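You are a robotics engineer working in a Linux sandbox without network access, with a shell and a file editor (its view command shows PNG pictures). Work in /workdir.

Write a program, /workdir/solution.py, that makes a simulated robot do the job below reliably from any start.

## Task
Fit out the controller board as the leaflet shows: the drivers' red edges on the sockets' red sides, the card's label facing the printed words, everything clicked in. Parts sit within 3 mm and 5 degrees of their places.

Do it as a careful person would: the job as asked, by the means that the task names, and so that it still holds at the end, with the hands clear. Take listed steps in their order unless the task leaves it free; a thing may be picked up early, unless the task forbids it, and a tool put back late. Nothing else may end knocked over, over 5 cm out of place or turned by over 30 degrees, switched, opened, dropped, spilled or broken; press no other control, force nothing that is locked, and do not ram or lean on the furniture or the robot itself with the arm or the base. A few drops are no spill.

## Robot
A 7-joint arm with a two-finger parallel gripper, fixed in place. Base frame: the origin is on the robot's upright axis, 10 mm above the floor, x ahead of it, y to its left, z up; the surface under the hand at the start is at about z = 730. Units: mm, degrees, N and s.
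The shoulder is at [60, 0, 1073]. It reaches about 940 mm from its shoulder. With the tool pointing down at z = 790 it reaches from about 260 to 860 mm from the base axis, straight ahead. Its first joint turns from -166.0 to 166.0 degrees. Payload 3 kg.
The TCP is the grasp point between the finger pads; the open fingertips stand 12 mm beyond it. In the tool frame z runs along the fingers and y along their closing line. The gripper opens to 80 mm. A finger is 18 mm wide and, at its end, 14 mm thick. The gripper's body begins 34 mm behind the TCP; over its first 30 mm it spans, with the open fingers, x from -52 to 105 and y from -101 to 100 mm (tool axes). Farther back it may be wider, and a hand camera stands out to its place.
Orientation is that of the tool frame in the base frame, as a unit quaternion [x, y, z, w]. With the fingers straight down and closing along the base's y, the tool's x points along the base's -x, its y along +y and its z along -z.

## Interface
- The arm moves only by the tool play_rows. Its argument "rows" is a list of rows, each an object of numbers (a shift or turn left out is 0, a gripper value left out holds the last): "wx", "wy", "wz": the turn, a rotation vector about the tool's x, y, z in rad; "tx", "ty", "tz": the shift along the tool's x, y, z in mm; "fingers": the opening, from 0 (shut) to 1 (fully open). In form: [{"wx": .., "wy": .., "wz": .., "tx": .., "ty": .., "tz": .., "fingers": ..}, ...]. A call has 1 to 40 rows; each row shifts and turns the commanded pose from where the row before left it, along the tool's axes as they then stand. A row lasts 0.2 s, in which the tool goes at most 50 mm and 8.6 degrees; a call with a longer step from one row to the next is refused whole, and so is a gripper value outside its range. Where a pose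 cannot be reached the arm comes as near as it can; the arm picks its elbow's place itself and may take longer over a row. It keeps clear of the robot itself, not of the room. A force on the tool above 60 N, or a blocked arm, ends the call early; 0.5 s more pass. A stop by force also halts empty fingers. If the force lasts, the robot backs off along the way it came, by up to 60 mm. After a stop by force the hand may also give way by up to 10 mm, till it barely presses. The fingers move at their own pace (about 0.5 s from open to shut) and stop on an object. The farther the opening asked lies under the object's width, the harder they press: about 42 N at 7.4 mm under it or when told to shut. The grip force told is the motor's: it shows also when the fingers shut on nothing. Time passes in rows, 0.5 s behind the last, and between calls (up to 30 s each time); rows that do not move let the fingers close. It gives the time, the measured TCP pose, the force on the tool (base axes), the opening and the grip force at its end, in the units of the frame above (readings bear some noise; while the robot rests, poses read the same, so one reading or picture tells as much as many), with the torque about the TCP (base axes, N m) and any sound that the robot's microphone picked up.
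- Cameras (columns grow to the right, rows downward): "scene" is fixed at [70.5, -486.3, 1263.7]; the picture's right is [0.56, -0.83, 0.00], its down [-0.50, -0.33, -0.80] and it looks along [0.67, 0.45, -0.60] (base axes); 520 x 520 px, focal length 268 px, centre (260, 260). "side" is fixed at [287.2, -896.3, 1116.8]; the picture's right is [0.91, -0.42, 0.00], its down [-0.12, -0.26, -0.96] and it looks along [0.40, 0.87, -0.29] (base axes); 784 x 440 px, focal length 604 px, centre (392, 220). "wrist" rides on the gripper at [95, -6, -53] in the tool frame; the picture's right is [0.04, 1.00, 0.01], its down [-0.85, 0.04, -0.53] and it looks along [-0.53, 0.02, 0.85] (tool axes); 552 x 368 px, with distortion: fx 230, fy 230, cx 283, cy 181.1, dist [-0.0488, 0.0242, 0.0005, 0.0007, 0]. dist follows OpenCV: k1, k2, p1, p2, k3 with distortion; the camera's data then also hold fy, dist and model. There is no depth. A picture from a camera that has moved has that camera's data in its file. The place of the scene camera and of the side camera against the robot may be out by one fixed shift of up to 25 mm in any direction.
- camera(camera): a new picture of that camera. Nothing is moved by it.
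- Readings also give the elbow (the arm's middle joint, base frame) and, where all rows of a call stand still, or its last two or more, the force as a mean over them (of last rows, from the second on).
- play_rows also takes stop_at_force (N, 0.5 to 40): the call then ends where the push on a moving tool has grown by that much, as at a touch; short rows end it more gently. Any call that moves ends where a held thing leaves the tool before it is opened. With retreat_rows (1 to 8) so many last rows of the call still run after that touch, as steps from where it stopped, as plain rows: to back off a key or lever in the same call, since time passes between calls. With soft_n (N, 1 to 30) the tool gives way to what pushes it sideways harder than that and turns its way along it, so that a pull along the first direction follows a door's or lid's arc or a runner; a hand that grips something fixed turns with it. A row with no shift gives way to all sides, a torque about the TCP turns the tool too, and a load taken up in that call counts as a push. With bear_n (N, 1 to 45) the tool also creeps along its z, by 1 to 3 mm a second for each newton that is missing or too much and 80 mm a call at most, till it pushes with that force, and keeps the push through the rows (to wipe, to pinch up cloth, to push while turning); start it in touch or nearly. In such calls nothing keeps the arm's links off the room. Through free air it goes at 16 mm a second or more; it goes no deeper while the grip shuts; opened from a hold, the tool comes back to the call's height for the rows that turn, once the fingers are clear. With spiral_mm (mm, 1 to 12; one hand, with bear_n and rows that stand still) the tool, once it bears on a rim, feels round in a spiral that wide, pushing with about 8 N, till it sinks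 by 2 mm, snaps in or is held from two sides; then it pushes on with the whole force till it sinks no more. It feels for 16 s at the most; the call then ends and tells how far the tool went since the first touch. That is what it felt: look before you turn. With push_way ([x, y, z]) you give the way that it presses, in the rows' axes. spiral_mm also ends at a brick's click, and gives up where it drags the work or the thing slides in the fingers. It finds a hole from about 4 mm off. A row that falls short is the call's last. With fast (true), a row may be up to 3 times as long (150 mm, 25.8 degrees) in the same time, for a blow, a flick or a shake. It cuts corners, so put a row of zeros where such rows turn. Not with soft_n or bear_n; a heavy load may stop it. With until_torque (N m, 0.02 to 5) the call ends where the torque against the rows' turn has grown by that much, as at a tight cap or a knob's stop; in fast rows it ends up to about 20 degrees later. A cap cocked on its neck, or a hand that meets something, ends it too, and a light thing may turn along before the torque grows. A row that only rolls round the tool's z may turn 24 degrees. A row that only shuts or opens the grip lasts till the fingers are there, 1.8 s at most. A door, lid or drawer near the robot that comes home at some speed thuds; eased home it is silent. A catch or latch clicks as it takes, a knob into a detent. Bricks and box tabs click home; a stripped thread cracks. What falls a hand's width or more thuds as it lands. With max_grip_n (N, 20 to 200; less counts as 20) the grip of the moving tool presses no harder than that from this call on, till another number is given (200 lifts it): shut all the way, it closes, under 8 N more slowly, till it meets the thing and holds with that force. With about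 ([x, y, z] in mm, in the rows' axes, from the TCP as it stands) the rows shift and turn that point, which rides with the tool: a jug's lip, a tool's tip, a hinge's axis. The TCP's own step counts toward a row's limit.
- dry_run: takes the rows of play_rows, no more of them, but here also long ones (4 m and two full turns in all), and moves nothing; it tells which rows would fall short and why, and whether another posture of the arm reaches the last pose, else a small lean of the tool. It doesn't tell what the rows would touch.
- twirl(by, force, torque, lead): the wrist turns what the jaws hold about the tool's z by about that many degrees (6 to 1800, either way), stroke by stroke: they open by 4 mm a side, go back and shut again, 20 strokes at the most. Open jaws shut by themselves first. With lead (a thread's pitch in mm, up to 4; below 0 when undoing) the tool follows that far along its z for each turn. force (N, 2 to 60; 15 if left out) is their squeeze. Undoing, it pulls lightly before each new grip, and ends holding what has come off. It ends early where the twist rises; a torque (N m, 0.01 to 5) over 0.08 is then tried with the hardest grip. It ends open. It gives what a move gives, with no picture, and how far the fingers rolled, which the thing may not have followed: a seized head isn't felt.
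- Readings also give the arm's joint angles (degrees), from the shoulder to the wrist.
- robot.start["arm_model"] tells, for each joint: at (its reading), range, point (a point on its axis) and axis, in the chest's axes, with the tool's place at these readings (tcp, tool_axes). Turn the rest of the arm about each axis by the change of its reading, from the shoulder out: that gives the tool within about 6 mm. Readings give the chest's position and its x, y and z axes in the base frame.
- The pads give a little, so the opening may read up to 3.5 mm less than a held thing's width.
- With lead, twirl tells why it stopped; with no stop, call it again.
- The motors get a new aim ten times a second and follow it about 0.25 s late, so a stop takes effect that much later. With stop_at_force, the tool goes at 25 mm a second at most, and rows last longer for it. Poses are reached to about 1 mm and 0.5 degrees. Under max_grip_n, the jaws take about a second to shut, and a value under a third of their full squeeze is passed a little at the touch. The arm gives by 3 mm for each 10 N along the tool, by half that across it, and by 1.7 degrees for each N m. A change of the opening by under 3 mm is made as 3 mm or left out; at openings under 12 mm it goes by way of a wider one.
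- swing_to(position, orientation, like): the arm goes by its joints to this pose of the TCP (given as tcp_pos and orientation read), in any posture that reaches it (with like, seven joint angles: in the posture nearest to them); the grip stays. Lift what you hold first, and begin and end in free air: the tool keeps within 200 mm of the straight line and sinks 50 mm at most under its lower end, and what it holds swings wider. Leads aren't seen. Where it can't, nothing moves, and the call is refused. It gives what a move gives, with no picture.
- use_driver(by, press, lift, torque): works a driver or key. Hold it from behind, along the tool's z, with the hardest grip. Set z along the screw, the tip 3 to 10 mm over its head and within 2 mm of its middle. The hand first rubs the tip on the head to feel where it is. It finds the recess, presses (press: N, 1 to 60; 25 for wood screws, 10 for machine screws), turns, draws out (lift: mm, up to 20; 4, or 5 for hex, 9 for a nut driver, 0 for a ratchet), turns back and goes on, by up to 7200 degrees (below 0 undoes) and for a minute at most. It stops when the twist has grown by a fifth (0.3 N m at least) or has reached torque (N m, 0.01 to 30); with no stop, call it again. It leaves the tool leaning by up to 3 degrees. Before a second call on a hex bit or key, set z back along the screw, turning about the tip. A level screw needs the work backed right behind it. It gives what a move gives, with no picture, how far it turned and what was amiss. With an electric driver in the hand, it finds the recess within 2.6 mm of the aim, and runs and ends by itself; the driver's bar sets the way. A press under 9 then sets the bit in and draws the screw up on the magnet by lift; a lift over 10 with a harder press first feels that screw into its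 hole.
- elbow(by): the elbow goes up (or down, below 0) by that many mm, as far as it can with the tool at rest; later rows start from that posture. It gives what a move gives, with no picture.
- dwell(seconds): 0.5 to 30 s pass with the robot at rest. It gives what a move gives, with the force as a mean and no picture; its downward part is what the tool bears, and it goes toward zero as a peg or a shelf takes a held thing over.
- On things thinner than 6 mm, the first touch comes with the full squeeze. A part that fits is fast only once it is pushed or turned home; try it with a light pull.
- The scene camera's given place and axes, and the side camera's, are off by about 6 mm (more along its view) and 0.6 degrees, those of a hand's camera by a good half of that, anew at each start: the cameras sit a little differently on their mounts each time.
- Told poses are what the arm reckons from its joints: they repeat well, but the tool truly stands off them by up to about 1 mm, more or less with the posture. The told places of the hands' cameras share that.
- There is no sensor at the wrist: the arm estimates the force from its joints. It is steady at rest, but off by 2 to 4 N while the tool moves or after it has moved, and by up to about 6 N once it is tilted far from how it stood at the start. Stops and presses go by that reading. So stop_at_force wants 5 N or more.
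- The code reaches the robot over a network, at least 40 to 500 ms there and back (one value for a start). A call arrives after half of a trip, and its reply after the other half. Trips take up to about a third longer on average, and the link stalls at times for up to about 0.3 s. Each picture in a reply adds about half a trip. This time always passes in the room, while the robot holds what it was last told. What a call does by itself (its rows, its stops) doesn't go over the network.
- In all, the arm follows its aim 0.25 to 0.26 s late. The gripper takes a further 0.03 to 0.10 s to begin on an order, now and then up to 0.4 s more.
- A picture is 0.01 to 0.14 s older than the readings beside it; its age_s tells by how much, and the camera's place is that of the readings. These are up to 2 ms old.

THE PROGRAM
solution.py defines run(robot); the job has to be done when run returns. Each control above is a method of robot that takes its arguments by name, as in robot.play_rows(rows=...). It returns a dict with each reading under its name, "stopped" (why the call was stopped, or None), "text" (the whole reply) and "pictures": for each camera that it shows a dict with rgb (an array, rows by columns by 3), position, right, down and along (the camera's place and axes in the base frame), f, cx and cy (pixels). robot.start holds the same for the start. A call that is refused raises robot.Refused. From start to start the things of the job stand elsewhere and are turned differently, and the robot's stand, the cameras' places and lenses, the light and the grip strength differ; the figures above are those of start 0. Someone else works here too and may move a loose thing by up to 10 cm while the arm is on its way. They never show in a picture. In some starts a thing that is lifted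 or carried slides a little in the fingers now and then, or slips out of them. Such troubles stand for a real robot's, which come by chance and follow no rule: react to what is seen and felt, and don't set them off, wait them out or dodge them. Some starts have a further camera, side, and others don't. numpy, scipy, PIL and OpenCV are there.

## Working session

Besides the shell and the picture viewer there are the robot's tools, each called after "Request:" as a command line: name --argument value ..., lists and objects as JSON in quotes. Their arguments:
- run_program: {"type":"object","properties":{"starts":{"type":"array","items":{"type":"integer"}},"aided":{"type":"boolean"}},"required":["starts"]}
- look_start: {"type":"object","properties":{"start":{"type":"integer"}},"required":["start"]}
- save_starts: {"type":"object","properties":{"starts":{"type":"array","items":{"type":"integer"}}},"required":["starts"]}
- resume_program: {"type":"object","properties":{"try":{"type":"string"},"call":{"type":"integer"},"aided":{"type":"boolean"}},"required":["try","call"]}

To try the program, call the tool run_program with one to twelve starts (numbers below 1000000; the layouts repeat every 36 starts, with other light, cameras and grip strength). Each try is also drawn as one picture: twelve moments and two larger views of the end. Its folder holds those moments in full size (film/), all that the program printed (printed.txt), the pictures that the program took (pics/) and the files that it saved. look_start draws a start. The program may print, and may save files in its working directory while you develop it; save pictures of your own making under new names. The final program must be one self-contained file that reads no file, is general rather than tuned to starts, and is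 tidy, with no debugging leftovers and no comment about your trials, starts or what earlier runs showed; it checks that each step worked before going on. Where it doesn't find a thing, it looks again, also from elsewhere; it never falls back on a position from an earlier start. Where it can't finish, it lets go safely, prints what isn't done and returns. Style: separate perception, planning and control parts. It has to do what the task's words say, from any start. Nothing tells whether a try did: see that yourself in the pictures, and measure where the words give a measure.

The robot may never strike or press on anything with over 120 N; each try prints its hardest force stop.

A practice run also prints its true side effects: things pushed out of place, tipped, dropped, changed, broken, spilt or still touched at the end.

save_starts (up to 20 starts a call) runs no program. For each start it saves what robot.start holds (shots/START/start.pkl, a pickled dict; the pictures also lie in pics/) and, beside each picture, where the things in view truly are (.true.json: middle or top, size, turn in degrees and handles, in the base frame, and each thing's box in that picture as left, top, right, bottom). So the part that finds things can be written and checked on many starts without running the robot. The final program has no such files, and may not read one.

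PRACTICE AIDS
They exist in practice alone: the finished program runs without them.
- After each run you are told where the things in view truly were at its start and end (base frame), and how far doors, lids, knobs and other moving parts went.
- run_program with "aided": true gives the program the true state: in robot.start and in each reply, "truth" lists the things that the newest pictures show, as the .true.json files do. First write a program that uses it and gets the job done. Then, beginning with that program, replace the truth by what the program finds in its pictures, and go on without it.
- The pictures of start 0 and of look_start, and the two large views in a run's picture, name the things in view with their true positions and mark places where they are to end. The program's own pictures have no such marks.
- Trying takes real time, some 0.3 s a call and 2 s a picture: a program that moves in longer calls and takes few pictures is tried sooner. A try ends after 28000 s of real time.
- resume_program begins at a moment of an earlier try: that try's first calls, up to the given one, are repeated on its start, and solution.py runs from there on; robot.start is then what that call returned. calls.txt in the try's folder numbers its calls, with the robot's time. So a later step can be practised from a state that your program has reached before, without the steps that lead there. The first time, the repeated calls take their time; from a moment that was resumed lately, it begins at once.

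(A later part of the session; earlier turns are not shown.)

Request:
run_program --starts '[1,3,9,12,16,17,18,19,20,21,22,23]' --aided true

```text
start 1: the program ran to its end; ended at 57 s after 29 calls; force stops 1, the hardest at 60 N; side effects: none; picture: runs/030_start1/film.png
truly, at the start (base frame, mm): stepper driver middle [638.0, 39.0, 744.0], turned -81.0 degrees; stepper driver middle [611.0, -59.0, 752.0], turned -17.0 degrees; stepper driver middle [668.0, 57.0, 746.0], turned 118.0 degrees; stepper driver middle [803.0, -150.0, 744.0], turned 86.0 degrees; stepper driver middle [727.0, -399.0, 752.0], turned -43.0 degrees; red fuse middle [643.0, -438.0, 748.0], turned 36.0 degrees; yellow fuse middle [610.0, -495.0, 748.0], turned 169.0 degrees; memory card middle [591.0, -524.0, 761.0], turned 71.0 degrees; two-way terminal plug middle [758.0, -458.0, 752.0], turned -101.0 degrees; four-way terminal plug middle [659.0, -524.0, 752.0], turned -30.0 degrees; fan bracket middle [732.0, -67.0, 761.0], turned 58.0 degrees
truly, at the end (base frame, mm): stepper driver middle [638.0, 39.0, 744.0], turned -81.0 degrees; stepper driver middle [611.0, -59.0, 752.0], turned -17.0 degrees; stepper driver middle [668.0, 57.0, 746.0], turned 118.0 degrees; stepper driver middle [803.0, -150.0, 744.0], turned 86.0 degrees; stepper driver middle [727.0, -399.0, 752.0], turned -43.0 degrees; red fuse middle [643.0, -438.0, 748.0], turned 36.0 degrees; yellow fuse middle [610.0, -495.0, 748.0], turned 169.0 degrees; memory card middle [591.0, -524.0, 761.0], turned 71.0 degrees; two-way terminal plug middle [758.0, -458.0, 752.0], turned -101.0 degrees; four-way terminal plug middle [659.0, -524.0, 752.0], turned -30.0 degrees; fan bracket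 middle [732.0, -67.0, 761.0], turned 58.0 degrees; controller board middle [659.0, -270.0, 768.0], turned -91.0 degrees; controller kit board middle [682.0, -270.0, 746.0], turned -91.0 degrees; controller leaflet middle [917.0, -446.0, 869.0], turned -91.0 degrees
Stopped: stopped in row 1: force on tool passed its limit at 60 N (readings are from after stop); commanded pose is now  | Not done: nothing is fitted. [sim 57s real 87s cpu 12s calls 29 pics 10 rss 143]

start 3: the program ran to its end; ended at 1787 s after 978 calls; force stops 0; side effects: none; picture: runs/030_start3/film.png
truly, at the start (base frame, mm): stepper driver middle [641.0, -28.0, 758.0], turned -62.0 degrees; stepper driver middle [557.0, -127.0, 758.0], turned -40.0 degrees; stepper driver middle [642.0, 49.0, 754.0], turned 86.0 degrees; stepper driver middle [768.0, -17.0, 750.0], turned 64.0 degrees; stepper driver middle [786.0, -73.0, 754.0], turned -105.0 degrees; red fuse middle [554.0, -468.0, 746.0], turned -153.0 degrees; yellow fuse middle [538.0, -188.0, 750.0], turned -101.0 degrees; memory card middle [625.0, -511.0, 767.0], turned 85.0 degrees; two-way terminal plug middle [788.0, -129.0, 749.0], turned 142.0 degrees; four-way terminal plug middle [581.0, -394.0, 758.0], turned -79.0 degrees; fan bracket middle [701.0, -77.0, 768.0], turned 87.0 degrees; yellow towel middle [665.0, 237.0, 768.0], its own corners [[686.0, 340.0, 751.0], [593.0, 251.0, 744.0], [650.0, 114.0, 746.0], [710.0, 289.0, 759.0]], 20% lying open
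truly, at the end (base frame, mm): stepper driver middle [665.0, -241.0, 774.0], turned -85.0 degrees; stepper driver middle [663.0, -219.0, 774.0], turned -85.0 degrees; stepper driver middle [667.0, -264.0, 774.0], turned -85.0 degrees; stepper driver middle [671.0, -308.0, 774.0], turned -85.0 degrees; stepper driver middle [669.0, -286.0, 774.0], turned -84.0 degrees; red fuse middle [613.0, -205.0, 772.0], turned 95.0 degrees; yellow fuse middle [615.0, -234.0, 772.0], turned 95.0 degrees; memory card middle [619.0, -268.0, 776.0], turned -85.0 degrees; two-way terminal plug middle [621.0, -298.0, 772.0], turned -85.0 degrees; four-way terminal plug middle [624.0, -329.0, 772.0], turned 95.0 degrees; fan bracket middle [667.0, -264.0, 796.0], turned 95.0 degrees; controller board middle [645.0, -266.0, 774.0], turned -85.0 degrees; controller kit board middle [666.0, -263.0, 752.0], turned -85.0 degrees; controller leaflet middle [950.0, -379.0, 876.0], turned -90.0 degrees
All parts are clicked in. [sim 1787s real 1980s cpu 160s calls 978 pics 163 rss 330]

start 9: the program ran to its end; ended at 1629 s after 953 calls; force stops 0; side effects: none; picture: runs/030_start9/film.png
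truly, at the start (base frame, mm): stepper driver middle [534.0, 563.0, 761.0], turned -33.0 degrees; stepper driver middle [591.0, 561.0, 761.0], turned 93.0 degrees; stepper driver middle [504.0, 500.0, 761.0], turned 174.0 degrees; stepper driver middle [708.0, 493.0, 752.0], turned -88.0 degrees; stepper driver middle [604.0, 443.0, 761.0], turned -92.0 degrees; red fuse middle [513.0, 70.0, 752.0], turned -83.0 degrees; yellow fuse middle [482.0, 323.0, 747.0], turned 160.0 degrees; memory card middle [542.0, 9.0, 769.0], turned 85.0 degrees; two-way terminal plug middle [682.0, 117.0, 760.0], turned -43.0 degrees; four-way terminal plug middle [681.0, 66.0, 760.0], turned -146.0 degrees; fan bracket middle [648.0, 479.0, 770.0], turned 95.0 degrees; controller board middle [584.0, 278.0, 777.0], turned -85.0 degrees; controller kit board middle [607.0, 280.0, 754.0], turned -85.0 degrees; controller leaflet middle [849.0, 177.0, 878.0], turned -84.0 degrees
truly, at the end (base frame, mm): stepper driver middle [609.0, 280.0, 777.0], turned -84.0 degrees; stepper driver middle [611.0, 257.0, 777.0], turned -86.0 degrees; stepper driver middle [605.0, 327.0, 777.0], turned -85.0 degrees; stepper driver middle [613.0, 234.0, 777.0], turned -84.0 degrees; stepper driver middle [607.0, 304.0, 777.0], turned -84.0 degrees; red fuse middle [553.0, 342.0, 775.0], turned -85.0 degrees; yellow fuse middle [556.0, 310.0, 775.0], turned -85.0 degrees; memory card middle [559.0, 276.0, 780.0], turned -85.0 degrees; two-way terminal plug middle [562.0, 245.0, 776.0], turned 96.0 degrees; four-way terminal plug middle [565.0, 211.0, 776.0], turned -84.0 degrees; fan bracket middle [609.0, 280.0, 800.0], turned 95.0 degrees; controller board middle [586.0, 278.0, 777.0], turned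 -85.0 degrees; controller kit board middle [609.0, 280.0, 754.0], turned -85.0 degrees; controller leaflet middle [849.0, 177.0, 878.0], turned -84.0 degrees
red fuse: stopped in row 11: held thing left tool | search | two-way plug: stopped in row 11: held thing left tool | All parts are clicked in. [sim 1629s real 1744s cpu 213s calls 953 pics 187 rss 257]

start 12: the program ran to its end; ended at 1523 s after 954 calls; force stops 2, the hardest at 73 N; side effects: none; picture: runs/030_start12/film.png
truly, at the start (base frame, mm): stepper driver middle [468.0, 436.0, 761.0], turned 146.0 degrees; stepper driver middle [409.0, 412.0, 761.0], turned 120.0 degrees; stepper driver middle [402.0, 481.0, 761.0], turned -152.0 degrees; stepper driver middle [648.0, 413.0, 761.0], turned 173.0 degrees; stepper driver middle [750.0, 299.0, 761.0], turned 39.0 degrees; red fuse middle [539.0, 275.0, 756.0], turned 17.0 degrees; yellow fuse middle [699.0, 186.0, 756.0], turned 121.0 degrees; memory card middle [776.0, 98.0, 770.0], turned 142.0 degrees; two-way terminal plug middle [789.0, 308.0, 760.0], turned -94.0 degrees; four-way terminal plug middle [818.0, 74.0, 760.0], turned -112.0 degrees; fan bracket middle [548.0, 499.0, 771.0], turned -46.0 degrees; controller board middle [627.0, 299.0, 777.0], turned -46.0 degrees
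truly, at the end (base frame, mm): stepper driver middle [647.0, 317.0, 777.0], turned -46.0 degrees; stepper driver middle [631.0, 334.0, 777.0], turned -46.0 degrees; stepper driver middle [680.0, 283.0, 777.0], turned -46.0 degrees; stepper driver middle [664.0, 300.0, 777.0], turned -46.0 degrees; stepper driver middle [614.0, 351.0, 777.0], turned -45.0 degrees; red fuse middle [563.0, 330.0, 775.0], turned 134.0 degrees; yellow fuse middle [585.0, 307.0, 775.0], turned 134.0 degrees; memory card middle [610.0, 281.0, 779.0], turned -46.0 degrees; two-way terminal plug middle [792.0, 310.0, 760.0], turned -94.0 degrees; four-way terminal plug middle [656.0, 234.0, 775.0], turned 134.0 degrees; fan bracket middle [647.0, 317.0, 800.0], turned -46.0 degrees; controller board middle [630.0, 301.0, 777.0], turned -46.0 degrees; controller kit board middle [646.0, 317.0, 754.0], turned -46.0 degrees; controller leaflet middle [958.0, 323.0, 877.0], turned -45.0 degrees
four-way plug: stopped in row 24: held thing left tool | search | fan: part has slid in fingers | Not done: two-way plug [sim 1523s real 1715s cpu 180s calls 954 pics 190 rss 250]

start 16: the program ran to its end; ended at 1332 s after 783 calls; force stops 0; side effects: none; picture: runs/030_start16/film.png
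truly, at the start (base frame, mm): stepper driver middle [591.0, -25.0, 754.0], turned -91.0 degrees; stepper driver middle [509.0, -39.0, 751.0], turned 80.0 degrees; stepper driver middle [593.0, 76.0, 745.0], turned 65.0 degrees; stepper driver middle [731.0, -62.0, 750.0], turned -171.0 degrees; stepper driver middle [638.0, -127.0, 754.0], turned -1.0 degrees; red fuse middle [590.0, -560.0, 741.0], turned 97.0 degrees; yellow fuse middle [664.0, -519.0, 749.0], turned -91.0 degrees; memory card middle [515.0, -504.0, 763.0], turned 93.0 degrees; two-way terminal plug middle [697.0, -256.0, 753.0], turned 36.0 degrees; four-way terminal plug middle [683.0, -478.0, 753.0], turned 166.0 degrees; fan bracket middle [684.0, -58.0, 763.0], turned 80.0 degrees; controller board middle [591.0, -258.0, 770.0], turned -92.0 degrees; controller kit board middle [614.0, -259.0, 748.0], turned -92.0 degrees; yellow towel middle [688.0, 232.0, 764.0], its own corners [[723.0, 331.0, 747.0], [619.0, 255.0, 740.0], [658.0, 112.0, 741.0], [740.0, 278.0, 754.0]], 20% lying open
truly, at the end (base frame, mm): stepper driver middle [615.0, -260.0, 770.0], turned -92.0 degrees; stepper driver middle [616.0, -214.0, 770.0], turned -92.0 degrees; stepper driver middle [613.0, -305.0, 770.0], turned -92.0 degrees; stepper driver middle [614.0, -282.0, 770.0], turned -92.0 degrees; stepper driver middle [616.0, -237.0, 770.0], turned -92.0 degrees; red fuse middle [568.0, -193.0, 768.0], turned 88.0 degrees; yellow fuse middle [566.0, -224.0, 768.0], turned 88.0 degrees; memory card middle [565.0, -258.0, 772.0], turned -92.0 degrees; two-way terminal plug middle [564.0, -288.0, 768.0], turned -92.0 degrees; four-way terminal plug middle [563.0, -321.0, 768.0], turned -92.0 degrees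; fan bracket middle [615.0, -260.0, 792.0], turned 88.0 degrees; controller board middle [592.0, -259.0, 770.0], turned -92.0 degrees; controller kit board middle [615.0, -259.0, 748.0], turned -92.0 degrees; controller leaflet middle [874.0, -404.0, 871.0], turned -105.0 degrees
search | All parts are clicked in. [sim 1332s real 1424s cpu 144s calls 783 pics 145 rss 247]

start 17: the program ran to its end; ended at 1513 s after 878 calls; force stops 0; side effects: none; picture: runs/030_start17/film.png
truly, at the start (base frame, mm): stepper driver middle [584.0, 177.0, 748.0], turned 34.0 degrees; stepper driver middle [500.0, 92.0, 750.0], turned -178.0 degrees; stepper driver middle [507.0, 16.0, 748.0], turned 122.0 degrees; stepper driver middle [714.0, -187.0, 756.0], turned 63.0 degrees; stepper driver middle [718.0, -299.0, 756.0], turned 124.0 degrees; red fuse middle [566.0, -388.0, 752.0], turned -34.0 degrees; yellow fuse middle [646.0, -428.0, 752.0], turned 52.0 degrees; memory card middle [594.0, -379.0, 765.0], turned 81.0 degrees; two-way terminal plug middle [774.0, -247.0, 747.0], turned -101.0 degrees; four-way terminal plug middle [554.0, -294.0, 756.0], turned -21.0 degrees; fan bracket middle [688.0, 54.0, 766.0], turned -86.0 degrees; controller board middle [622.0, -146.0, 772.0], turned -86.0 degrees; controller kit board middle [645.0, -144.0, 750.0], turned -86.0 degrees
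truly, at the end (base frame, mm): stepper driver middle [650.0, -191.0, 772.0], turned -85.0 degrees; stepper driver middle [649.0, -168.0, 772.0], turned -85.0 degrees; stepper driver middle [647.0, -145.0, 772.0], turned -85.0 degrees; stepper driver middle [645.0, -122.0, 772.0], turned -85.0 degrees; stepper driver middle [643.0, -99.0, 772.0], turned -85.0 degrees; red fuse middle [591.0, -83.0, 770.0], turned 95.0 degrees; yellow fuse middle [594.0, -114.0, 770.0], turned 95.0 degrees; memory card middle [596.0, -149.0, 774.0], turned -86.0 degrees; two-way terminal plug middle [599.0, -180.0, 770.0], turned -86.0 degrees; four-way terminal plug middle [602.0, -213.0, 770.0], turned 95.0 degrees; fan bracket middle [647.0, -145.0, 795.0], turned -85.0 degrees; controller board middle [624.0, -147.0, 772.0], turned -85.0 degrees; controller kit board middle [647.0, -145.0, 750.0], turned -85.0 degrees; controller leaflet middle [921.0, -252.0, 873.0], turned -89.0 degrees
driver 4: stopped in row 9: held thing left tool | driver 5: stopped in row 16: held thing left tool | All parts are clicked in. [sim 1513s real 1624s cpu 144s calls 878 pics 148 rss 238]

start 18: the program ran to its end; ended at 1621 s after 915 calls; force stops 0; side effects: none; picture: runs/030_start18/film.png
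truly, at the start (base frame, mm): stepper driver middle [413.0, 497.0, 752.0], turned 111.0 degrees; stepper driver middle [433.0, 370.0, 752.0], turned -59.0 degrees; stepper driver middle [507.0, 370.0, 752.0], turned 141.0 degrees; stepper driver middle [626.0, 440.0, 752.0], turned -180.0 degrees; stepper driver middle [661.0, 415.0, 752.0], turned -54.0 degrees; red fuse middle [713.0, 116.0, 747.0], turned -84.0 degrees; yellow fuse middle [713.0, 86.0, 747.0], turned 54.0 degrees; memory card middle [763.0, 110.0, 761.0], turned 148.0 degrees; two-way terminal plug middle [720.0, 329.0, 752.0], turned 91.0 degrees; four-way terminal plug middle [829.0, 217.0, 752.0], turned 163.0 degrees; fan bracket middle [526.0, 511.0, 759.0], turned -6.0 degrees
truly, at the end (base frame, mm): stepper driver middle [666.0, 286.0, 768.0], turned -45.0 degrees; stepper driver middle [617.0, 336.0, 768.0], turned -44.0 degrees; stepper driver middle [600.0, 353.0, 768.0], turned -45.0 degrees; stepper driver middle [650.0, 303.0, 768.0], turned -45.0 degrees; stepper driver middle [633.0, 319.0, 768.0], turned -45.0 degrees; red fuse middle [550.0, 331.0, 766.0], turned 135.0 degrees; yellow fuse middle [572.0, 308.0, 767.0], turned 135.0 degrees; memory card middle [597.0, 283.0, 770.0], turned -45.0 degrees; two-way terminal plug middle [619.0, 261.0, 766.0], turned -45.0 degrees; four-way terminal plug middle [643.0, 237.0, 766.0], turned -45.0 degrees; fan bracket middle [633.0, 319.0, 791.0], turned 135.0 degrees; controller board middle [617.0, 303.0, 768.0], turned -45.0 degrees; controller kit board middle [632.0, 319.0, 746.0], turned -45.0 degrees; controller leaflet middle [899.0, 385.0, 869.0], turned -45.0 degrees
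card: stopped in row 15: held thing left tool | All parts are clicked in. [sim 1621s real 1699s cpu 151s calls 915 pics 154 rss 240]

start 19: the program ran to its end; ended at 1433 s after 913 calls; force stops 1, the hardest at 60 N; side effects: none; picture: runs/030_start19/film.png
truly, at the start (base frame, mm): stepper driver middle [599.0, 21.0, 760.0], turned 94.0 degrees; stepper driver middle [550.0, 26.0, 760.0], turned -146.0 degrees; stepper driver middle [579.0, 157.0, 756.0], turned 179.0 degrees; stepper driver middle [766.0, -10.0, 754.0], turned 3.0 degrees; stepper driver middle [624.0, -15.0, 760.0], turned 146.0 degrees; red fuse middle [585.0, -321.0, 755.0], turned -123.0 degrees; yellow fuse middle [540.0, -53.0, 753.0], turned 99.0 degrees; memory card middle [624.0, -382.0, 768.0], turned 86.0 degrees; two-way terminal plug middle [766.0, -278.0, 759.0], turned 4.0 degrees; four-way terminal plug middle [749.0, -379.0, 759.0], turned -14.0 degrees; fan bracket middle [705.0, 47.0, 769.0], turned 59.0 degrees; yellow towel middle [687.0, 350.0, 770.0], its own corners [[712.0, 451.0, 753.0], [615.0, 366.0, 746.0], [667.0, 227.0, 747.0], [733.0, 400.0, 760.0]], 20% lying open
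truly, at the end (base frame, mm): stepper driver middle [663.0, -148.0, 776.0], turned -86.0 degrees; stepper driver middle [661.0, -125.0, 776.0], turned -86.0 degrees; stepper driver middle [666.0, -194.0, 776.0], turned -86.0 degrees; stepper driver middle [664.0, -171.0, 776.0], turned -86.0 degrees; stepper driver middle [660.0, -103.0, 776.0], turned -86.0 degrees; red fuse middle [609.0, -87.0, 774.0], turned 94.0 degrees; yellow fuse middle [611.0, -117.0, 774.0], turned 94.0 degrees; memory card middle [614.0, -151.0, 778.0], turned -86.0 degrees; two-way terminal plug middle [616.0, -182.0, 774.0], turned -86.0 degrees; four-way terminal plug middle [618.0, -214.0, 774.0], turned 95.0 degrees; fan bracket middle [663.0, -148.0, 798.0], turned 94.0 degrees; controller board middle [640.0, -150.0, 776.0], turned -86.0 degrees; controller kit board middle [663.0, -148.0, 754.0], turned -86.0 degrees; controller leaflet middle [951.0, -219.0, 877.0], turned -86.0 degrees
four-way plug: fingers did not close on part as planned | All parts are clicked in. [sim 1433s real 1594s cpu 149s calls 913 pics 159 rss 235]

start 20: the program ran to its end; ended at 1322 s after 860 calls; force stops 0; side effects: none; picture: runs/030_start20/film.png
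truly, at the start (base frame, mm): stepper driver middle [505.0, -38.0, 753.0], turned -36.0 degrees; stepper driver middle [564.0, 84.0, 753.0], turned -125.0 degrees; stepper driver middle [527.0, 12.0, 753.0], turned 172.0 degrees; stepper driver middle [608.0, -40.0, 753.0], turned -103.0 degrees; stepper driver middle [714.0, -91.0, 753.0], turned -117.0 degrees; red fuse middle [720.0, -398.0, 749.0], turned 120.0 degrees; yellow fuse middle [538.0, -365.0, 749.0], turned 164.0 degrees; memory card middle [606.0, -404.0, 762.0], turned 80.0 degrees; two-way terminal plug middle [689.0, -257.0, 753.0], turned 41.0 degrees; four-way terminal plug middle [533.0, -284.0, 753.0], turned -157.0 degrees; fan bracket middle [657.0, 41.0, 763.0], turned -84.0 degrees; yellow towel middle [620.0, 339.0, 763.0], its own corners [[639.0, 442.0, 746.0], [548.0, 351.0, 739.0], [608.0, 216.0, 740.0], [664.0, 392.0, 753.0]], 20% lying open
truly, at the end (base frame, mm): stepper driver middle [617.0, -112.0, 769.0], turned -84.0 degrees; stepper driver middle [628.0, -204.0, 769.0], turned -84.0 degrees; stepper driver middle [622.0, -158.0, 769.0], turned -84.0 degrees; stepper driver middle [620.0, -135.0, 769.0], turned -84.0 degrees; stepper driver middle [625.0, -181.0, 769.0], turned -84.0 degrees; red fuse middle [565.0, -99.0, 767.0], turned 96.0 degrees; yellow fuse middle [569.0, -129.0, 767.0], turned 96.0 degrees; memory card middle [572.0, -164.0, 771.0], turned -84.0 degrees; two-way terminal plug middle [576.0, -195.0, 768.0], turned -83.0 degrees; four-way terminal plug middle [580.0, -227.0, 767.0], turned -83.0 degrees; fan bracket middle [622.0, -158.0, 792.0], turned 96.0 degrees; controller board middle [599.0, -161.0, 769.0], turned -84.0 degrees; controller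 kit board middle [622.0, -158.0, 747.0], turned -84.0 degrees; controller leaflet middle [877.0, -244.0, 870.0], turned -88.0 degrees
truly, parts that move: brown spares box right front ear turns from 90 (shut) to 0 (open) degrees: -0 at the start, -0 to -0 on the way, -0 at the end
All parts are clicked in. [sim 1322s real 1441s cpu 133s calls 860 pics 138 rss 233]

start 21: the program ran to its end; ended at 1662 s after 833 calls; force stops 0; side effects: none; picture: runs/030_start21/film.png
truly, at the start (base frame, mm): stepper driver middle [578.0, -125.0, 756.0], turned 177.0 degrees; stepper driver middle [540.0, -231.0, 756.0], turned -25.0 degrees; stepper driver middle [444.0, -247.0, 748.0], turned -173.0 degrees; stepper driver middle [720.0, -314.0, 748.0], turned -23.0 degrees; stepper driver middle [533.0, -548.0, 758.0], turned -174.0 degrees; red fuse middle [582.0, -657.0, 752.0], turned -92.0 degrees; yellow fuse middle [433.0, -581.0, 743.0], turned 17.0 degrees; memory card middle [456.0, -629.0, 765.0], turned 82.0 degrees; two-way terminal plug middle [643.0, -391.0, 756.0], turned -101.0 degrees; four-way terminal plug middle [580.0, -615.0, 756.0], turned -71.0 degrees; fan bracket middle [652.0, -213.0, 766.0], turned -97.0 degrees; controller board middle [551.0, -391.0, 772.0], turned -97.0 degrees; controller kit board middle [574.0, -393.0, 750.0], turned -97.0 degrees
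truly, at the end (base frame, mm): stepper driver middle [574.0, -418.0, 772.0], turned -97.0 degrees; stepper driver middle [576.0, -395.0, 772.0], turned -97.0 degrees; stepper driver middle [581.0, -350.0, 772.0], turned -97.0 degrees; stepper driver middle [571.0, -440.0, 772.0], turned -97.0 degrees; stepper driver middle [579.0, -373.0, 772.0], turned -96.0 degrees; red fuse middle [535.0, -326.0, 770.0], turned 83.0 degrees; yellow fuse middle [531.0, -356.0, 770.0], turned -97.0 degrees; memory card middle [528.0, -390.0, 774.0], turned -96.0 degrees; two-way terminal plug middle [524.0, -420.0, 771.0], turned -97.0 degrees; four-way terminal plug middle [520.0, -452.0, 770.0], turned -97.0 degrees; fan bracket middle [576.0, -395.0, 794.0], turned 83.0 degrees; controller board middle [554.0, -393.0, 772.0], turned -97.0 degrees; controller kit board middle [576.0, -395.0, 750.0], turned -97.0 degrees; controller leaflet middle [849.0, -533.0, 874.0], turned -96.0 degrees
driver 2: fingers did not close on part as planned | All parts are clicked in. [sim 1662s real 1700s cpu 149s calls 832 pics 146 rss 235]

start 22: the program ran to its end; ended at 1471 s after 896 calls; force stops 0; side effects: none; picture: runs/030_start22/film.png
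truly, at the start (base frame, mm): stepper driver middle [635.0, 58.0, 747.0], turned 30.0 degrees; stepper driver middle [515.0, 45.0, 747.0], turned 121.0 degrees; stepper driver middle [589.0, 81.0, 747.0], turned 149.0 degrees; stepper driver middle [739.0, -60.0, 742.0], turned 151.0 degrees; stepper driver middle [686.0, -133.0, 747.0], turned 16.0 degrees; red fuse middle [550.0, -308.0, 742.0], turned 87.0 degrees; yellow fuse middle [687.0, -443.0, 742.0], turned -123.0 degrees; memory card middle [540.0, -445.0, 755.0], turned 81.0 degrees; two-way terminal plug middle [678.0, -264.0, 746.0], turned 111.0 degrees; four-way terminal plug middle [576.0, -360.0, 746.0], turned 33.0 degrees; fan bracket middle [688.0, 33.0, 756.0], turned 72.0 degrees
truly, at the end (base frame, mm): stepper driver middle [619.0, -229.0, 763.0], turned -90.0 degrees; stepper driver middle [619.0, -157.0, 763.0], turned -90.0 degrees; stepper driver middle [619.0, -205.0, 763.0], turned -90.0 degrees; stepper driver middle [619.0, -181.0, 763.0], turned -90.0 degrees; stepper driver middle [619.0, -133.0, 763.0], turned -89.0 degrees; red fuse middle [567.0, -113.0, 761.0], turned -90.0 degrees; yellow fuse middle [567.0, -145.0, 761.0], turned 90.0 degrees; memory card middle [567.0, -181.0, 765.0], turned -90.0 degrees; two-way terminal plug middle [567.0, -213.0, 762.0], turned -89.0 degrees; four-way terminal plug middle [567.0, -247.0, 761.0], turned -90.0 degrees; fan bracket middle [619.0, -181.0, 786.0], turned -90.0 degrees; controller board middle [595.0, -181.0, 763.0], turned -90.0 degrees; controller kit board middle [619.0, -181.0, 740.0], turned -90.0 degrees; controller leaflet middle [879.0, -350.0, 863.0], turned -92.0 degrees
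All parts are clicked in. [sim 1471s real 1549s cpu 146s calls 895 pics 155 rss 237]

start 23: the program ran to its end; ended at 1197 s after 784 calls; force stops 1, the hardest at 60 N; side effects: none; picture: runs/030_start23/film.png
truly, at the start (base frame, mm): stepper driver middle [602.0, 41.0, 750.0], turned 119.0 degrees; stepper driver middle [575.0, -53.0, 754.0], turned -102.0 degrees; stepper driver middle [675.0, 77.0, 741.0], turned -124.0 degrees; stepper driver middle [609.0, -101.0, 750.0], turned 83.0 degrees; stepper driver middle [699.0, -316.0, 750.0], turned 39.0 degrees; red fuse middle [507.0, -162.0, 737.0], turned 0.0 degrees; yellow fuse middle [494.0, -349.0, 737.0], turned 160.0 degrees; memory card middle [522.0, -466.0, 758.0], turned 90.0 degrees; two-way terminal plug middle [651.0, -407.0, 749.0], turned 175.0 degrees; four-way terminal plug middle [628.0, -441.0, 749.0], turned -101.0 degrees; fan bracket middle [691.0, -41.0, 759.0], turned -93.0 degrees; yellow towel middle [705.0, 263.0, 759.0], its own corners [[741.0, 361.0, 743.0], [636.0, 286.0, 735.0], [673.0, 143.0, 737.0], [757.0, 308.0, 750.0]], 20% lying open
truly, at the end (base frame, mm): stepper driver middle [632.0, -253.0, 765.0], turned -93.0 degrees; stepper driver middle [633.0, -230.0, 765.0], turned -93.0 degrees; stepper driver middle [630.0, -275.0, 765.0], turned -93.0 degrees; stepper driver middle [634.0, -207.0, 765.0], turned -93.0 degrees; stepper driver middle [635.0, -184.0, 765.0], turned -93.0 degrees; red fuse middle [587.0, -163.0, 764.0], turned 87.0 degrees; yellow fuse middle [585.0, -194.0, 764.0], turned 87.0 degrees; memory card middle [584.0, -227.0, 767.0], turned -93.0 degrees; two-way terminal plug middle [582.0, -258.0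, 764.0], turned 87.0 degrees; four-way terminal plug middle [580.0, -290.0, 764.0], turned -93.0 degrees; fan bracket middle [633.0, -230.0, 788.0], turned -93.0 degrees; controller board middle [610.0, -229.0, 765.0], turned -93.0 degrees; controller kit board middle [633.0, -230.0, 744.0], turned -93.0 degrees; controller leaflet middle [916.0, -349.0, 867.0], turned -96.0 degrees
driver 5: stopped in row 6: held thing left tool | search | All parts are clicked in. [sim 1197s real 1331s cpu 136s calls 784 pics 136 rss 235]
```

```bash
cd /workdir && ls && wc -l src/*.py && ls tries 2>/dev/null | tail -15; dev/lg 030_start1 | tail -40
```

```text
dev
pics
runs
shots
solution.py
src
start0
   141 src/00_head.py
   218 src/10_drawings.py
   305 src/20_views.py
   268 src/30_parts.py
   178 src/35_world.py
    99 src/40_arm_model.py
   352 src/50_plan.py
   115 src/60_arm.py
   425 src/70_job.py
  2101 total
[25 52s] touch r18 F [1.8, 0.6, 1.2] w 0.0 q [ -10 47 -14 94 17 40 -123]
[25 52s] lower 17.1 xy [ 0.1 -0.3] tilt -0 F [1.8 0.6 1.2]
[27 55s] press 5 False h 15.9 F [-2.5 0.8 7.5]
[29 57s] play_rows ['stopped in row 1: the force on the tool passed its limit at 60 N (the readings are from after the stop); the commanded p'] F [1.4, 0.6, 1.1] w 0.0 q 
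[29 57s] PRINT Stopped: stopped in row 1: the force on the tool passed its limit at 60 N (the readings are from after the stop); the commanded pose is now the measured on
[29 57s] PRINT Not done: nothing is fitted.
```

```bash
cd /workdir && cat src/70_job.py
```

```text
# ======================================================================================
# Control: the job
# ======================================================================================

class Job:
    CALIBRATION_VIEWS = ((-90, 0, 0), (0, 0, 0), (0, -30, -65), (0, -30, 65), (90, -30, -55), (90, -30, 40), (90, 0, 0), (180, 0, 0))
    FEELING = ((0, 0), (1, 0), (-1, 0), (0, 1), (0, -1), (2, 0), (-2, 0), (1, 1), (-1, 1), (1, -1), (-1, -1))

    def __init__(self, robot):
        self.robot, self.arm, self.kinematics = robot, Arm(robot), Kinematics(robot.start)
        self.bracket = apply(inverse(self.arm.tool), robot.start["pictures"]["wrist"]["position"])
        self.world = self.planner = self.held = self.grasp = None
        self.lost = []

    # ---- finding things

    def kit_guesses(self):
        """Rough poses of the kit: from the fixed cameras first, then from looks around."""
        around = (600, 0, 748)
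        for name in ("scene", "side"):
            if name in self.robot.start["pictures"]:
                yield spot_kit(View(self.robot.start["pictures"][name]), around)[1]
        for way in (0, 35, -35, 65, -65):
            self.arm.move(hand(apply(turn(EZ, way), (480, 0, 1120)), way, -10))
            yield spot_kit(self.arm.look(), around)[1]

    def take_bearings(self):
        """Measure the kit, the camera's seat and the leaflet. Gives the views taken."""
        for kit in self.kit_guesses():
            way, front = heading(kit[:3, 3]), heading(kit[:3, 1])
            if abs(wrap(front - way)) > 70 or not 420 < np.hypot(*kit[:2, 3]) < 820:
                continue
            self.arm.move(hand(apply(kit, (60, -120, 270)), front, 10), opening=80)
            wide = self.arm.look()
            self.arm.move(eye_at(apply(kit, (0, -90, 210)), front, -10, self.bracket))
            near = self.arm.look()
            share, seen, _ = spot_controller(near, kit, 0.965, 70)
            if share < 0.45:
                continue
            kit = shift(*seen[:2, 3], kit[2, 3] + 4) @ turn(EZ, heading(seen[:3, 0]))
            views, spots = [], []
            for yaw, x, y in self.CALIBRATION_VIEWS:
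                T = hand(apply(kit, (0, -10, 88)), way + yaw) @ shift(x, y, 0)
                if self.kinematics.posture(T) is not None:
                    self.arm.move(T)
                    view = self.arm.look()
                    spot = spot_controller(view, kit, 0.965, 70)
                    if spot[0] > 0.5:
                        views.append(view)
                        spots.append(spot)
            if len(views) > 4:
                kit, scale, mount = calibrate(views, spots)
                rise = self.feel_height(apply(kit, (0, 24 * scale, 18 * scale)), front + 90)
                kit, self.arm.mount = raised(kit, rise), shift(rise * views[0].told[2, :3]) @ mount
                views = [near, *views]
                for view in (wide, *views):
                    view.set_mount(self.arm.mount)
                self.world = World([wide, *views], kit, scale)
                self.world.leaflet.pose = find_leaflet([wide, views[0]], kit, self.world.table)
                for seat in self.world.seats[:len(DRIVER_SOCKETS)]:
                    seat.home = seat.home @ turn(EZ, 90 + 90 * red_side(views, self.world, seat))
                self.planner = Planner(self.kinematics, self.world)
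                return [wide, *views]
        raise Trouble("the controller board was not found")

    def feel_height(self, point, yaw):
        """How much higher than thought a level surface lies, by a light touch with the shut fingertips."""
        arm, goal = self.arm, hand(point + 12 * EZ, yaw)
        arm.move(raised(goal, 55), opening=0)
        arm.settle(raised(goal, 16))
        height = arm.touch(raised(goal, -14)) - 14
        arm.ease()
        arm.move(raised(goal, 55), step=15)
        if not -12 < height < 14:
            raise Trouble("the controller board was not felt where it was seen")
        return height

    def sweep(self, spots, height):
        """Look down from above spots in the kit's frame."""
        views = []
        for x, y in spots:
            T = self.planner.overlook(apply(self.world.kit.pose, (x, y, height)), self.bracket, hand_yaw(self.arm.aim))
            if T is not None and self.route(T):
                self.travel(T, opening=80)
                views.append(self.arm.look())
        return views

    def search(self, views=()):
        """Look over the table for the parts whose places are not known, closer and wider while some are missing."""
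        world, views = self.world, list(views)
        sweeps = [([(-230, 100), (0, 110), (230, 100), (260, -100), (0, -130), (-260, -100)], 235),
                  ([(-330, -20), (-200, 20), (-300, 150), (-120, 170), (120, 130), (320, 90), (190, 10), (340, -40),
                    (150, -160), (0, -20), (-150, -160)], 165),
                  ([(-400, -180), (-150, -250), (150, -250), (420, -180), (430, 40), (-250, 250), (-420, 220)], 235)]
        for (spots, height), leniency in zip(sweeps, (0, 0.1, 0.2)):
            views += self.sweep(spots, height)
            with contextlib.suppress(Trouble):
                self.follow_kit(best_views(views, world.board.middle, 2), world.board.middle)
            self.forget_moved(views)
            missing = sorted((part for part in world.parts if part.pose is None),
                             key=lambda part: (SEARCH_ORDER.index(part.colour), -part.shape.radius))
            survey = Survey(views, world, {part.colour for part in missing})
            for part in missing:
                sighting = survey.sight(part, 5)
                if sighting and not self.accept(part, sighting, 0.1) and sighting.merit > 0.4:
                    self.inspect(part, apply(sighting.pose, part.shape.middle), leniency)
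                if part.pose is not None:
                    survey.strike_out(part)
                if world.heaps is None:
                    world.heaps = survey.heaps()
                    survey.strike_out(world.heaps)
            self.lost = [part for part in world.parts if part.pose is None]
            if not self.lost:
                return

    def follow_kit(self, views, point):
        """Find the kit again from views of the controller, also if it has been moved far."""
        world = self.world
        if not views or world.follow(views, point):
            return
        share, T, _ = spot_controller(views[0], world.board.pose, world.scale, 130)
        if share > 0.5:
            world.move_kit(T)
        if not world.follow(views, point):
            raise Trouble("the controller board is not where it was")

    def forget_moved(self, views):
        for part in self.world.parts:
            if part.pose is not None and not part.seated and colour_misses(views, self.world, part):
                part.pose = None

    @staticmethod
    def accept(part, sighting, caution=0.0):
        sure = sighting is not None and sighting.merit > LEAST_MERIT[part.kind] + caution
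        part.pose, part.resting = (sighting.pose, sighting.resting) if sure else (None, False)
        return sure

    def look_at(self, point, yaw, size=0.0):
        views = []
        for poses in itertools.islice(self.planner.viewpoints(point, yaw, size, self.load()), 8):
            for T in sorted(poses, key=lambda T: gap(T, self.arm.aim)[0]):
                if self.route(T):
                    self.travel(T)
                    views.append(self.arm.look())
            if len(views) > 1:
                return views
        raise Trouble("there is no way to look at a place")

    def inspect(self, part, point, leniency=0.0):
        """Measure the pose of a part that lies near a point. Tells whether it is there."""
        world, size, views = self.world, 45 * (part.kind == "fan"), []
        upright = part.pose is not None and angle(part.pose[:3, 2], EZ) < 20
        yaw = heading(part.pose[:3, 0]) + 180 if upright else hand_yaw(self.arm.aim)
        for _ in range(2):
            views += self.look_at(point, yaw, size)
            if world.beyond(world.kit, point) < 45:
                world.follow(views, point)
            sighting = Finder(views, world, part, point).search()
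            if sighting.merit < LEAST_MERIT[part.kind] + 0.3:
                others = Survey(views, world, [part.colour], point, (110, 110)).sight(part, 2)
                sighting = max(filter(None, (sighting, others)), key=lambda found: found.merit)
            middle = apply(sighting.pose, part.shape.middle)
            plain = sighting.resting and sighting.merit > LEAST_MERIT[part.kind] + 0.2 and np.linalg.norm(middle - point) < 30
            if plain or sighting.merit < 0.4:
                break
            point, yaw = middle, hand_yaw(self.arm.aim)
            yaw += 90 if yaw < heading(point) + 45 else -90
        expected = part.pose is not None and np.linalg.norm(middle - part.middle) < 6
        self.accept(part, sighting, -0.25 if expected else -leniency)
        self.forget_moved(views)
        return part.pose is not None

    # ---- handling parts

    def load(self):
        return apply(self.grasp.hold, self.held.shape.skin.points[::5]) if self.held else NO_LOAD

    def route(self, goal):
        return self.planner.route(self.arm.joints, self.arm.aim, goal, self.load())

    def travel(self, goal, opening=None):
        legs = self.route(goal)
        if legs is None:
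            raise Trouble("there is no route for the hand")
        for leg in legs:
            self.arm.move(*leg.poses, opening=opening)
            if leg.posture is not None:
                self.arm.take_posture(leg.posture)
        if self.held and self.arm.width < 0.4:
            raise Trouble("the part slipped out")

    def pick(self, part, grasp):
        arm, world, above, middle = self.arm, self.world, raised(grasp.tool, 27), part.middle
        self.planner.failed.append(grasp.tool)
        self.travel(above, opening=grasp.opening)
        arm.settle(above)
        bottom = raised(grasp.tool, -3.5 * from_floor(part, grasp))
        if arm.lower(raised(grasp.tool, 2.5), 4, 9) < 1.5:
            arm.creep(bottom)
        if arm.above(grasp.tool) > 2:
            raise Trouble("the fingers met something on the way down")
        arm.grip(0)
        foot = -part.shape.corners[:, 2].min() * (abs(grasp.hold[1, 2]) > 0.7)
        if not max(grasp.width - foot - 2.8, 0.4) < arm.width < grasp.width + 1.5:
            arm.grip(grasp.opening)
            raise Trouble("the fingers did not close on the part as planned")
        off = inverse(arm.tool) @ grasp.tool
        self.held, part.pose = part, None
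        self.grasp = grasp._replace(hold=twist(np.r_[off[:3, 3], rotvec(off)] * [1, 0, 1, 0, 1, 0]) @ grasp.hold)
        if world.beyond(world.board, middle) < 12:
            self.lift_off_board(middle)
        arm.move(raised(grasp.tool, 16), step=8)

    def lift_off_board(self, point):
        """Lift the held part a little, and put it back if the controller comes up with it."""
        arm, scores, start = self.arm, [], self.arm.aim
        for height in (0, 9):
            arm.move(raised(start, height), step=2)
            scores.append(find_slide([arm.look()], [self.world.board], point, 2)[1])
        if scores[1] < 0.5 * scores[0]:
            arm.lower(start, 2, 12)
            self.release(9)
            raise Trouble("the part sticks to the controller")

    def check_hold(self, views):
        self.grasp = self.grasp._replace(hold=find_hold(views, self.world, self.held, self.grasp.hold))

    def release(self, play):
        self.arm.grip(self.grasp.width + play)
        self.held.pose, self.held.resting = self.arm.tool @ self.grasp.hold, False
        self.held, self.planner.failed = None, []
        self.arm.move(raised(self.arm.aim, 24), step=12)

    def put(self, seat, purpose):
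        """Stand or lay the held part down."""
        arm, part = self.arm, self.held
        stands = self.world.stands(part.kind)
        if purpose == "stand" and stands:
            point = np.mean(stands, 0)[:3, 3]
            views = self.look_at(point, heading(self.world.kit.pose[:3, 1]))
            self.world.follow(views, point)
        else:
            self.travel(raised(arm.aim, 30))
            views = [arm.look()]
        self.check_hold(views)
        terrain = Terrain(self.world)
        places = (self.planner.place(part, self.grasp, seat, way, terrain) for way in (purpose, "lay", "shift"))
        place = next(filter(None, places), None)
        if place is None:
            raise Trouble("there is no room to put the part down")
        self.travel(raised(place.tool, place.entry + 14))
        for x, y in self.FEELING[:7] if place.entry else self.FEELING[:1]:
            goal = shift(self.world.kit.pose[:3, :3] @ (1.6 * y, 1.1 * x, 0)) @ place.tool
            if arm.lower(raised(goal, place.entry + 2.5), 4, 8) < 1.5:
                if place.entry:
                    arm.settle(raised(goal, place.entry + 2))
                arm.creep(goal)
            if not place.entry or arm.tool[2, 3] < goal[2, 3] + place.entry - 2.5:
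                return self.release(10 if place.entry else 14)
            arm.move(raised(arm.aim, 4))
        raise Trouble("the part did not go into its holder")

    def insert(self, seat):
        """Push the held part into its seat and let go. Tells whether it clicked."""
        arm, world = self.arm, self.world
        for x, y in self.FEELING[:7]:
            views = self.look_at(world.home(seat)[:3, 3], hand_yaw(world.home(seat) @ inverse(self.grasp.hold)))
            self.follow_kit(views, world.home(seat)[:3, 3])
            self.check_hold(views)
            if not self.planner.may_seat(self.held, self.grasp):
                raise Trouble("the part has slid in the fingers")
            goal = world.home(seat) @ inverse(self.grasp.hold) @ shift(1.3 * x, 1.3 * y, 0)
            self.travel(raised(goal, seat.depth + 14))
            if self.push_in(goal, seat.depth):
                clicked = arm.clicked
                self.release(9)
                return clicked
        raise Trouble("the part did not go into its seat")

    def push_in(self, goal, depth):
        """One try to push the held part home at a tool pose. Tells whether it went in; if not, it is lifted again."""
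        arm, inside = self.arm, 2.6 if self.held.kind == "fan" else depth - 1.8
        if arm.lower(raised(goal, depth + 3.5), 4, 8) > 1.5:
            raise Trouble("the part met something above its seat")
        arm.settle(raised(goal, depth + 2.2))
        rest, lowest, arm.clicked = arm.force, goal[2, 3] - 3.5, False
        touch = arm.touch(raised(goal, -1)) - 1
        arm.press(rest, 21, lowest)
        if arm.above(goal) < inside or self.held.kind != "fan" and touch - arm.above(goal) > 0.7:
            arm.press(rest, 50, lowest)
        slid_on = arm.tool[2, 3] < lowest
        arm.ease()
        if not arm.clicked and not slid_on:
            arm.move(raised(arm.aim, depth + 4 - arm.above(goal)), step=3)
            return False
        return True

    def press_top(self, part, seat):
        """Press a part that stands in its seat with the shut fingertips. Tells whether it then is home."""
        arm = self.arm
        goal = self.world.home(seat) @ hand((0, 0, part.shape.corners[:, 2].max() + 12), 180)
        goal = goal if self.planner.reaches(goal) else goal @ HALF_TURN
        self.travel(raised(goal, seat.depth + 5), opening=0)
        arm.settle(raised(goal, seat.depth + 5))
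        rest, arm.clicked = arm.force, False
        arm.touch(raised(goal, -1))
        arm.press(rest, 48, goal[2, 3] - 3)
        home = arm.clicked or abs(arm.above(goal)) < 1.5
        arm.ease()
        arm.move(raised(arm.aim, seat.depth + 15), step=10)
        return home

    def check_seat(self, part, seat):
        """Look at a part in its seat. Gives how far off home it is in mm and degrees, or None if it is not there."""
        world = self.world
        middle, front = apply(world.home(seat), part.shape.middle), heading(world.board.pose[:3, 1])
        views = self.look_at(middle, front + 45 * (part.kind != "card"), 45 * (part.kind == "fan"))
        world.follow(views, middle)
        sighting = Finder(views, world, part, middle).refine(world.home(seat), False, loyalty=0.1)
        if sighting.merit < 0.85:
            return None
        part.pose = sighting.pose
        return gap(sighting.pose, world.home(seat))

    def fit(self, seat):
        """Bring a part into a seat, by as many regrasps as it takes."""
        world, planner, part, setbacks, laid = self.world, self.planner, None, [], []
        for _ in range(24):
            try:
                self.free_hand()
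                if any(other.pose is None for other in world.parts if other not in self.lost):
                    self.wipe_fingers()
                    self.search()
                choices = [other for other in world.loose() if other.shape is seat.shape]
                if not choices:
                    return
                part = min(choices, key=lambda other: (setbacks.count(other), other is not part, np.linalg.norm(other.middle - planner.bench[0][0])))
                if not self.inspect(part, part.middle):
                    continue
                grasp, purpose = planner.plan(part, seat)
                laid = [] if purpose in ("seat", "stand") else [*laid, part]
                if grasp is None:
                    setbacks.append(part)
                    self.make_room(planner.hindrance(part, seat, "seat", "stand", "lay", "shift"))
                    continue
                if laid.count(part) > 1 and self.make_room(planner.hindrance(part, seat, "seat", "stand")):
                    continue
                if laid.count(part) > 2:
                    planner.shun(part.middle)
                self.pick(part, grasp)
                if purpose != "seat":
                    self.put(seat, purpose)
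                elif self.finish_seat(part, seat, self.insert(seat)):
                    return
            except Trouble as trouble:
                print(f"{seat.name}: {trouble}; trying again.")
                self.arm.back_off()

    def finish_seat(self, part, seat, clicked):
        """Make sure by sight, and in doubt by a press, that a part is home."""
        off = self.check_seat(part, seat)
        home = clicked and off and off[0] < 2
        if not home and (clicked or off and off[0] < seat.depth + 1 and off[1] < 20):
            home = self.press_top(part, seat)
        if home:
            part.pose, part.seated, seat.part = self.world.home(seat), True, part
        return part.seated

    def make_room(self, other):
        """Move a part that is in the way to the far end of the bench. Tells whether there was one."""
        if other and self.inspect(other, other.middle):
            grasp, purpose = self.planner.plan(other, None)
            if grasp:
                self.pick(other, grasp)
                self.put(None, purpose)
        return other is not None

    def wipe_fingers(self):
        """If a part has stuck to a pad, strip it off on the bench."""
        self.arm.grip(0)
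        spot = self.planner.bare_spot()
        if self.arm.width > 0.4 and spot is not None:
            self.travel(raised(spot, 35))
            self.arm.grip(60)
            self.arm.lower(raised(spot, -1), 2, 18)
            self.arm.move(raised(spot, 35), step=12)

    def free_hand(self):
        """After a trouble: lay a part that is still held on the bench, or look where it fell."""
        part = self.held
        if part and self.arm.width > 0.4:
            self.put(None, "lay")
        elif part:
            self.held = None
            self.inspect(part, np.r_[self.arm.tool[:2, 3], self.world.table + 12])

    def work(self):
        self.search(self.take_bearings())
        for seat in self.world.seats:
            self.fit(seat)

    def leave(self):
        """Let go of whatever is held, and take the hand clear of the work."""
        with contextlib.suppress(Trouble):
            self.free_hand()
        if self.held:
            self.arm.lower(raised(self.arm.aim, self.world.table + 12 - self.arm.aim[2, 3]), 4, 6)
            self.release(12)
        self.travel(hand(apply(self.world.kit.pose, (0, -110, 170)), hand_yaw(self.arm.aim)))


def run(robot):
    job = Job(robot)
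    for step in (job.work, job.leave):
        try:
            step()
        except (Trouble, robot.Refused) as trouble:
            print("Stopped:", trouble)
        if job.planner is None:
            print("Not done: nothing is fitted.")
            return
    undone = [seat.name for seat in job.world.seats if seat.part is None]
    print("Not done: " + ", ".join(undone) if undone else "All parts are clicked in.")
```

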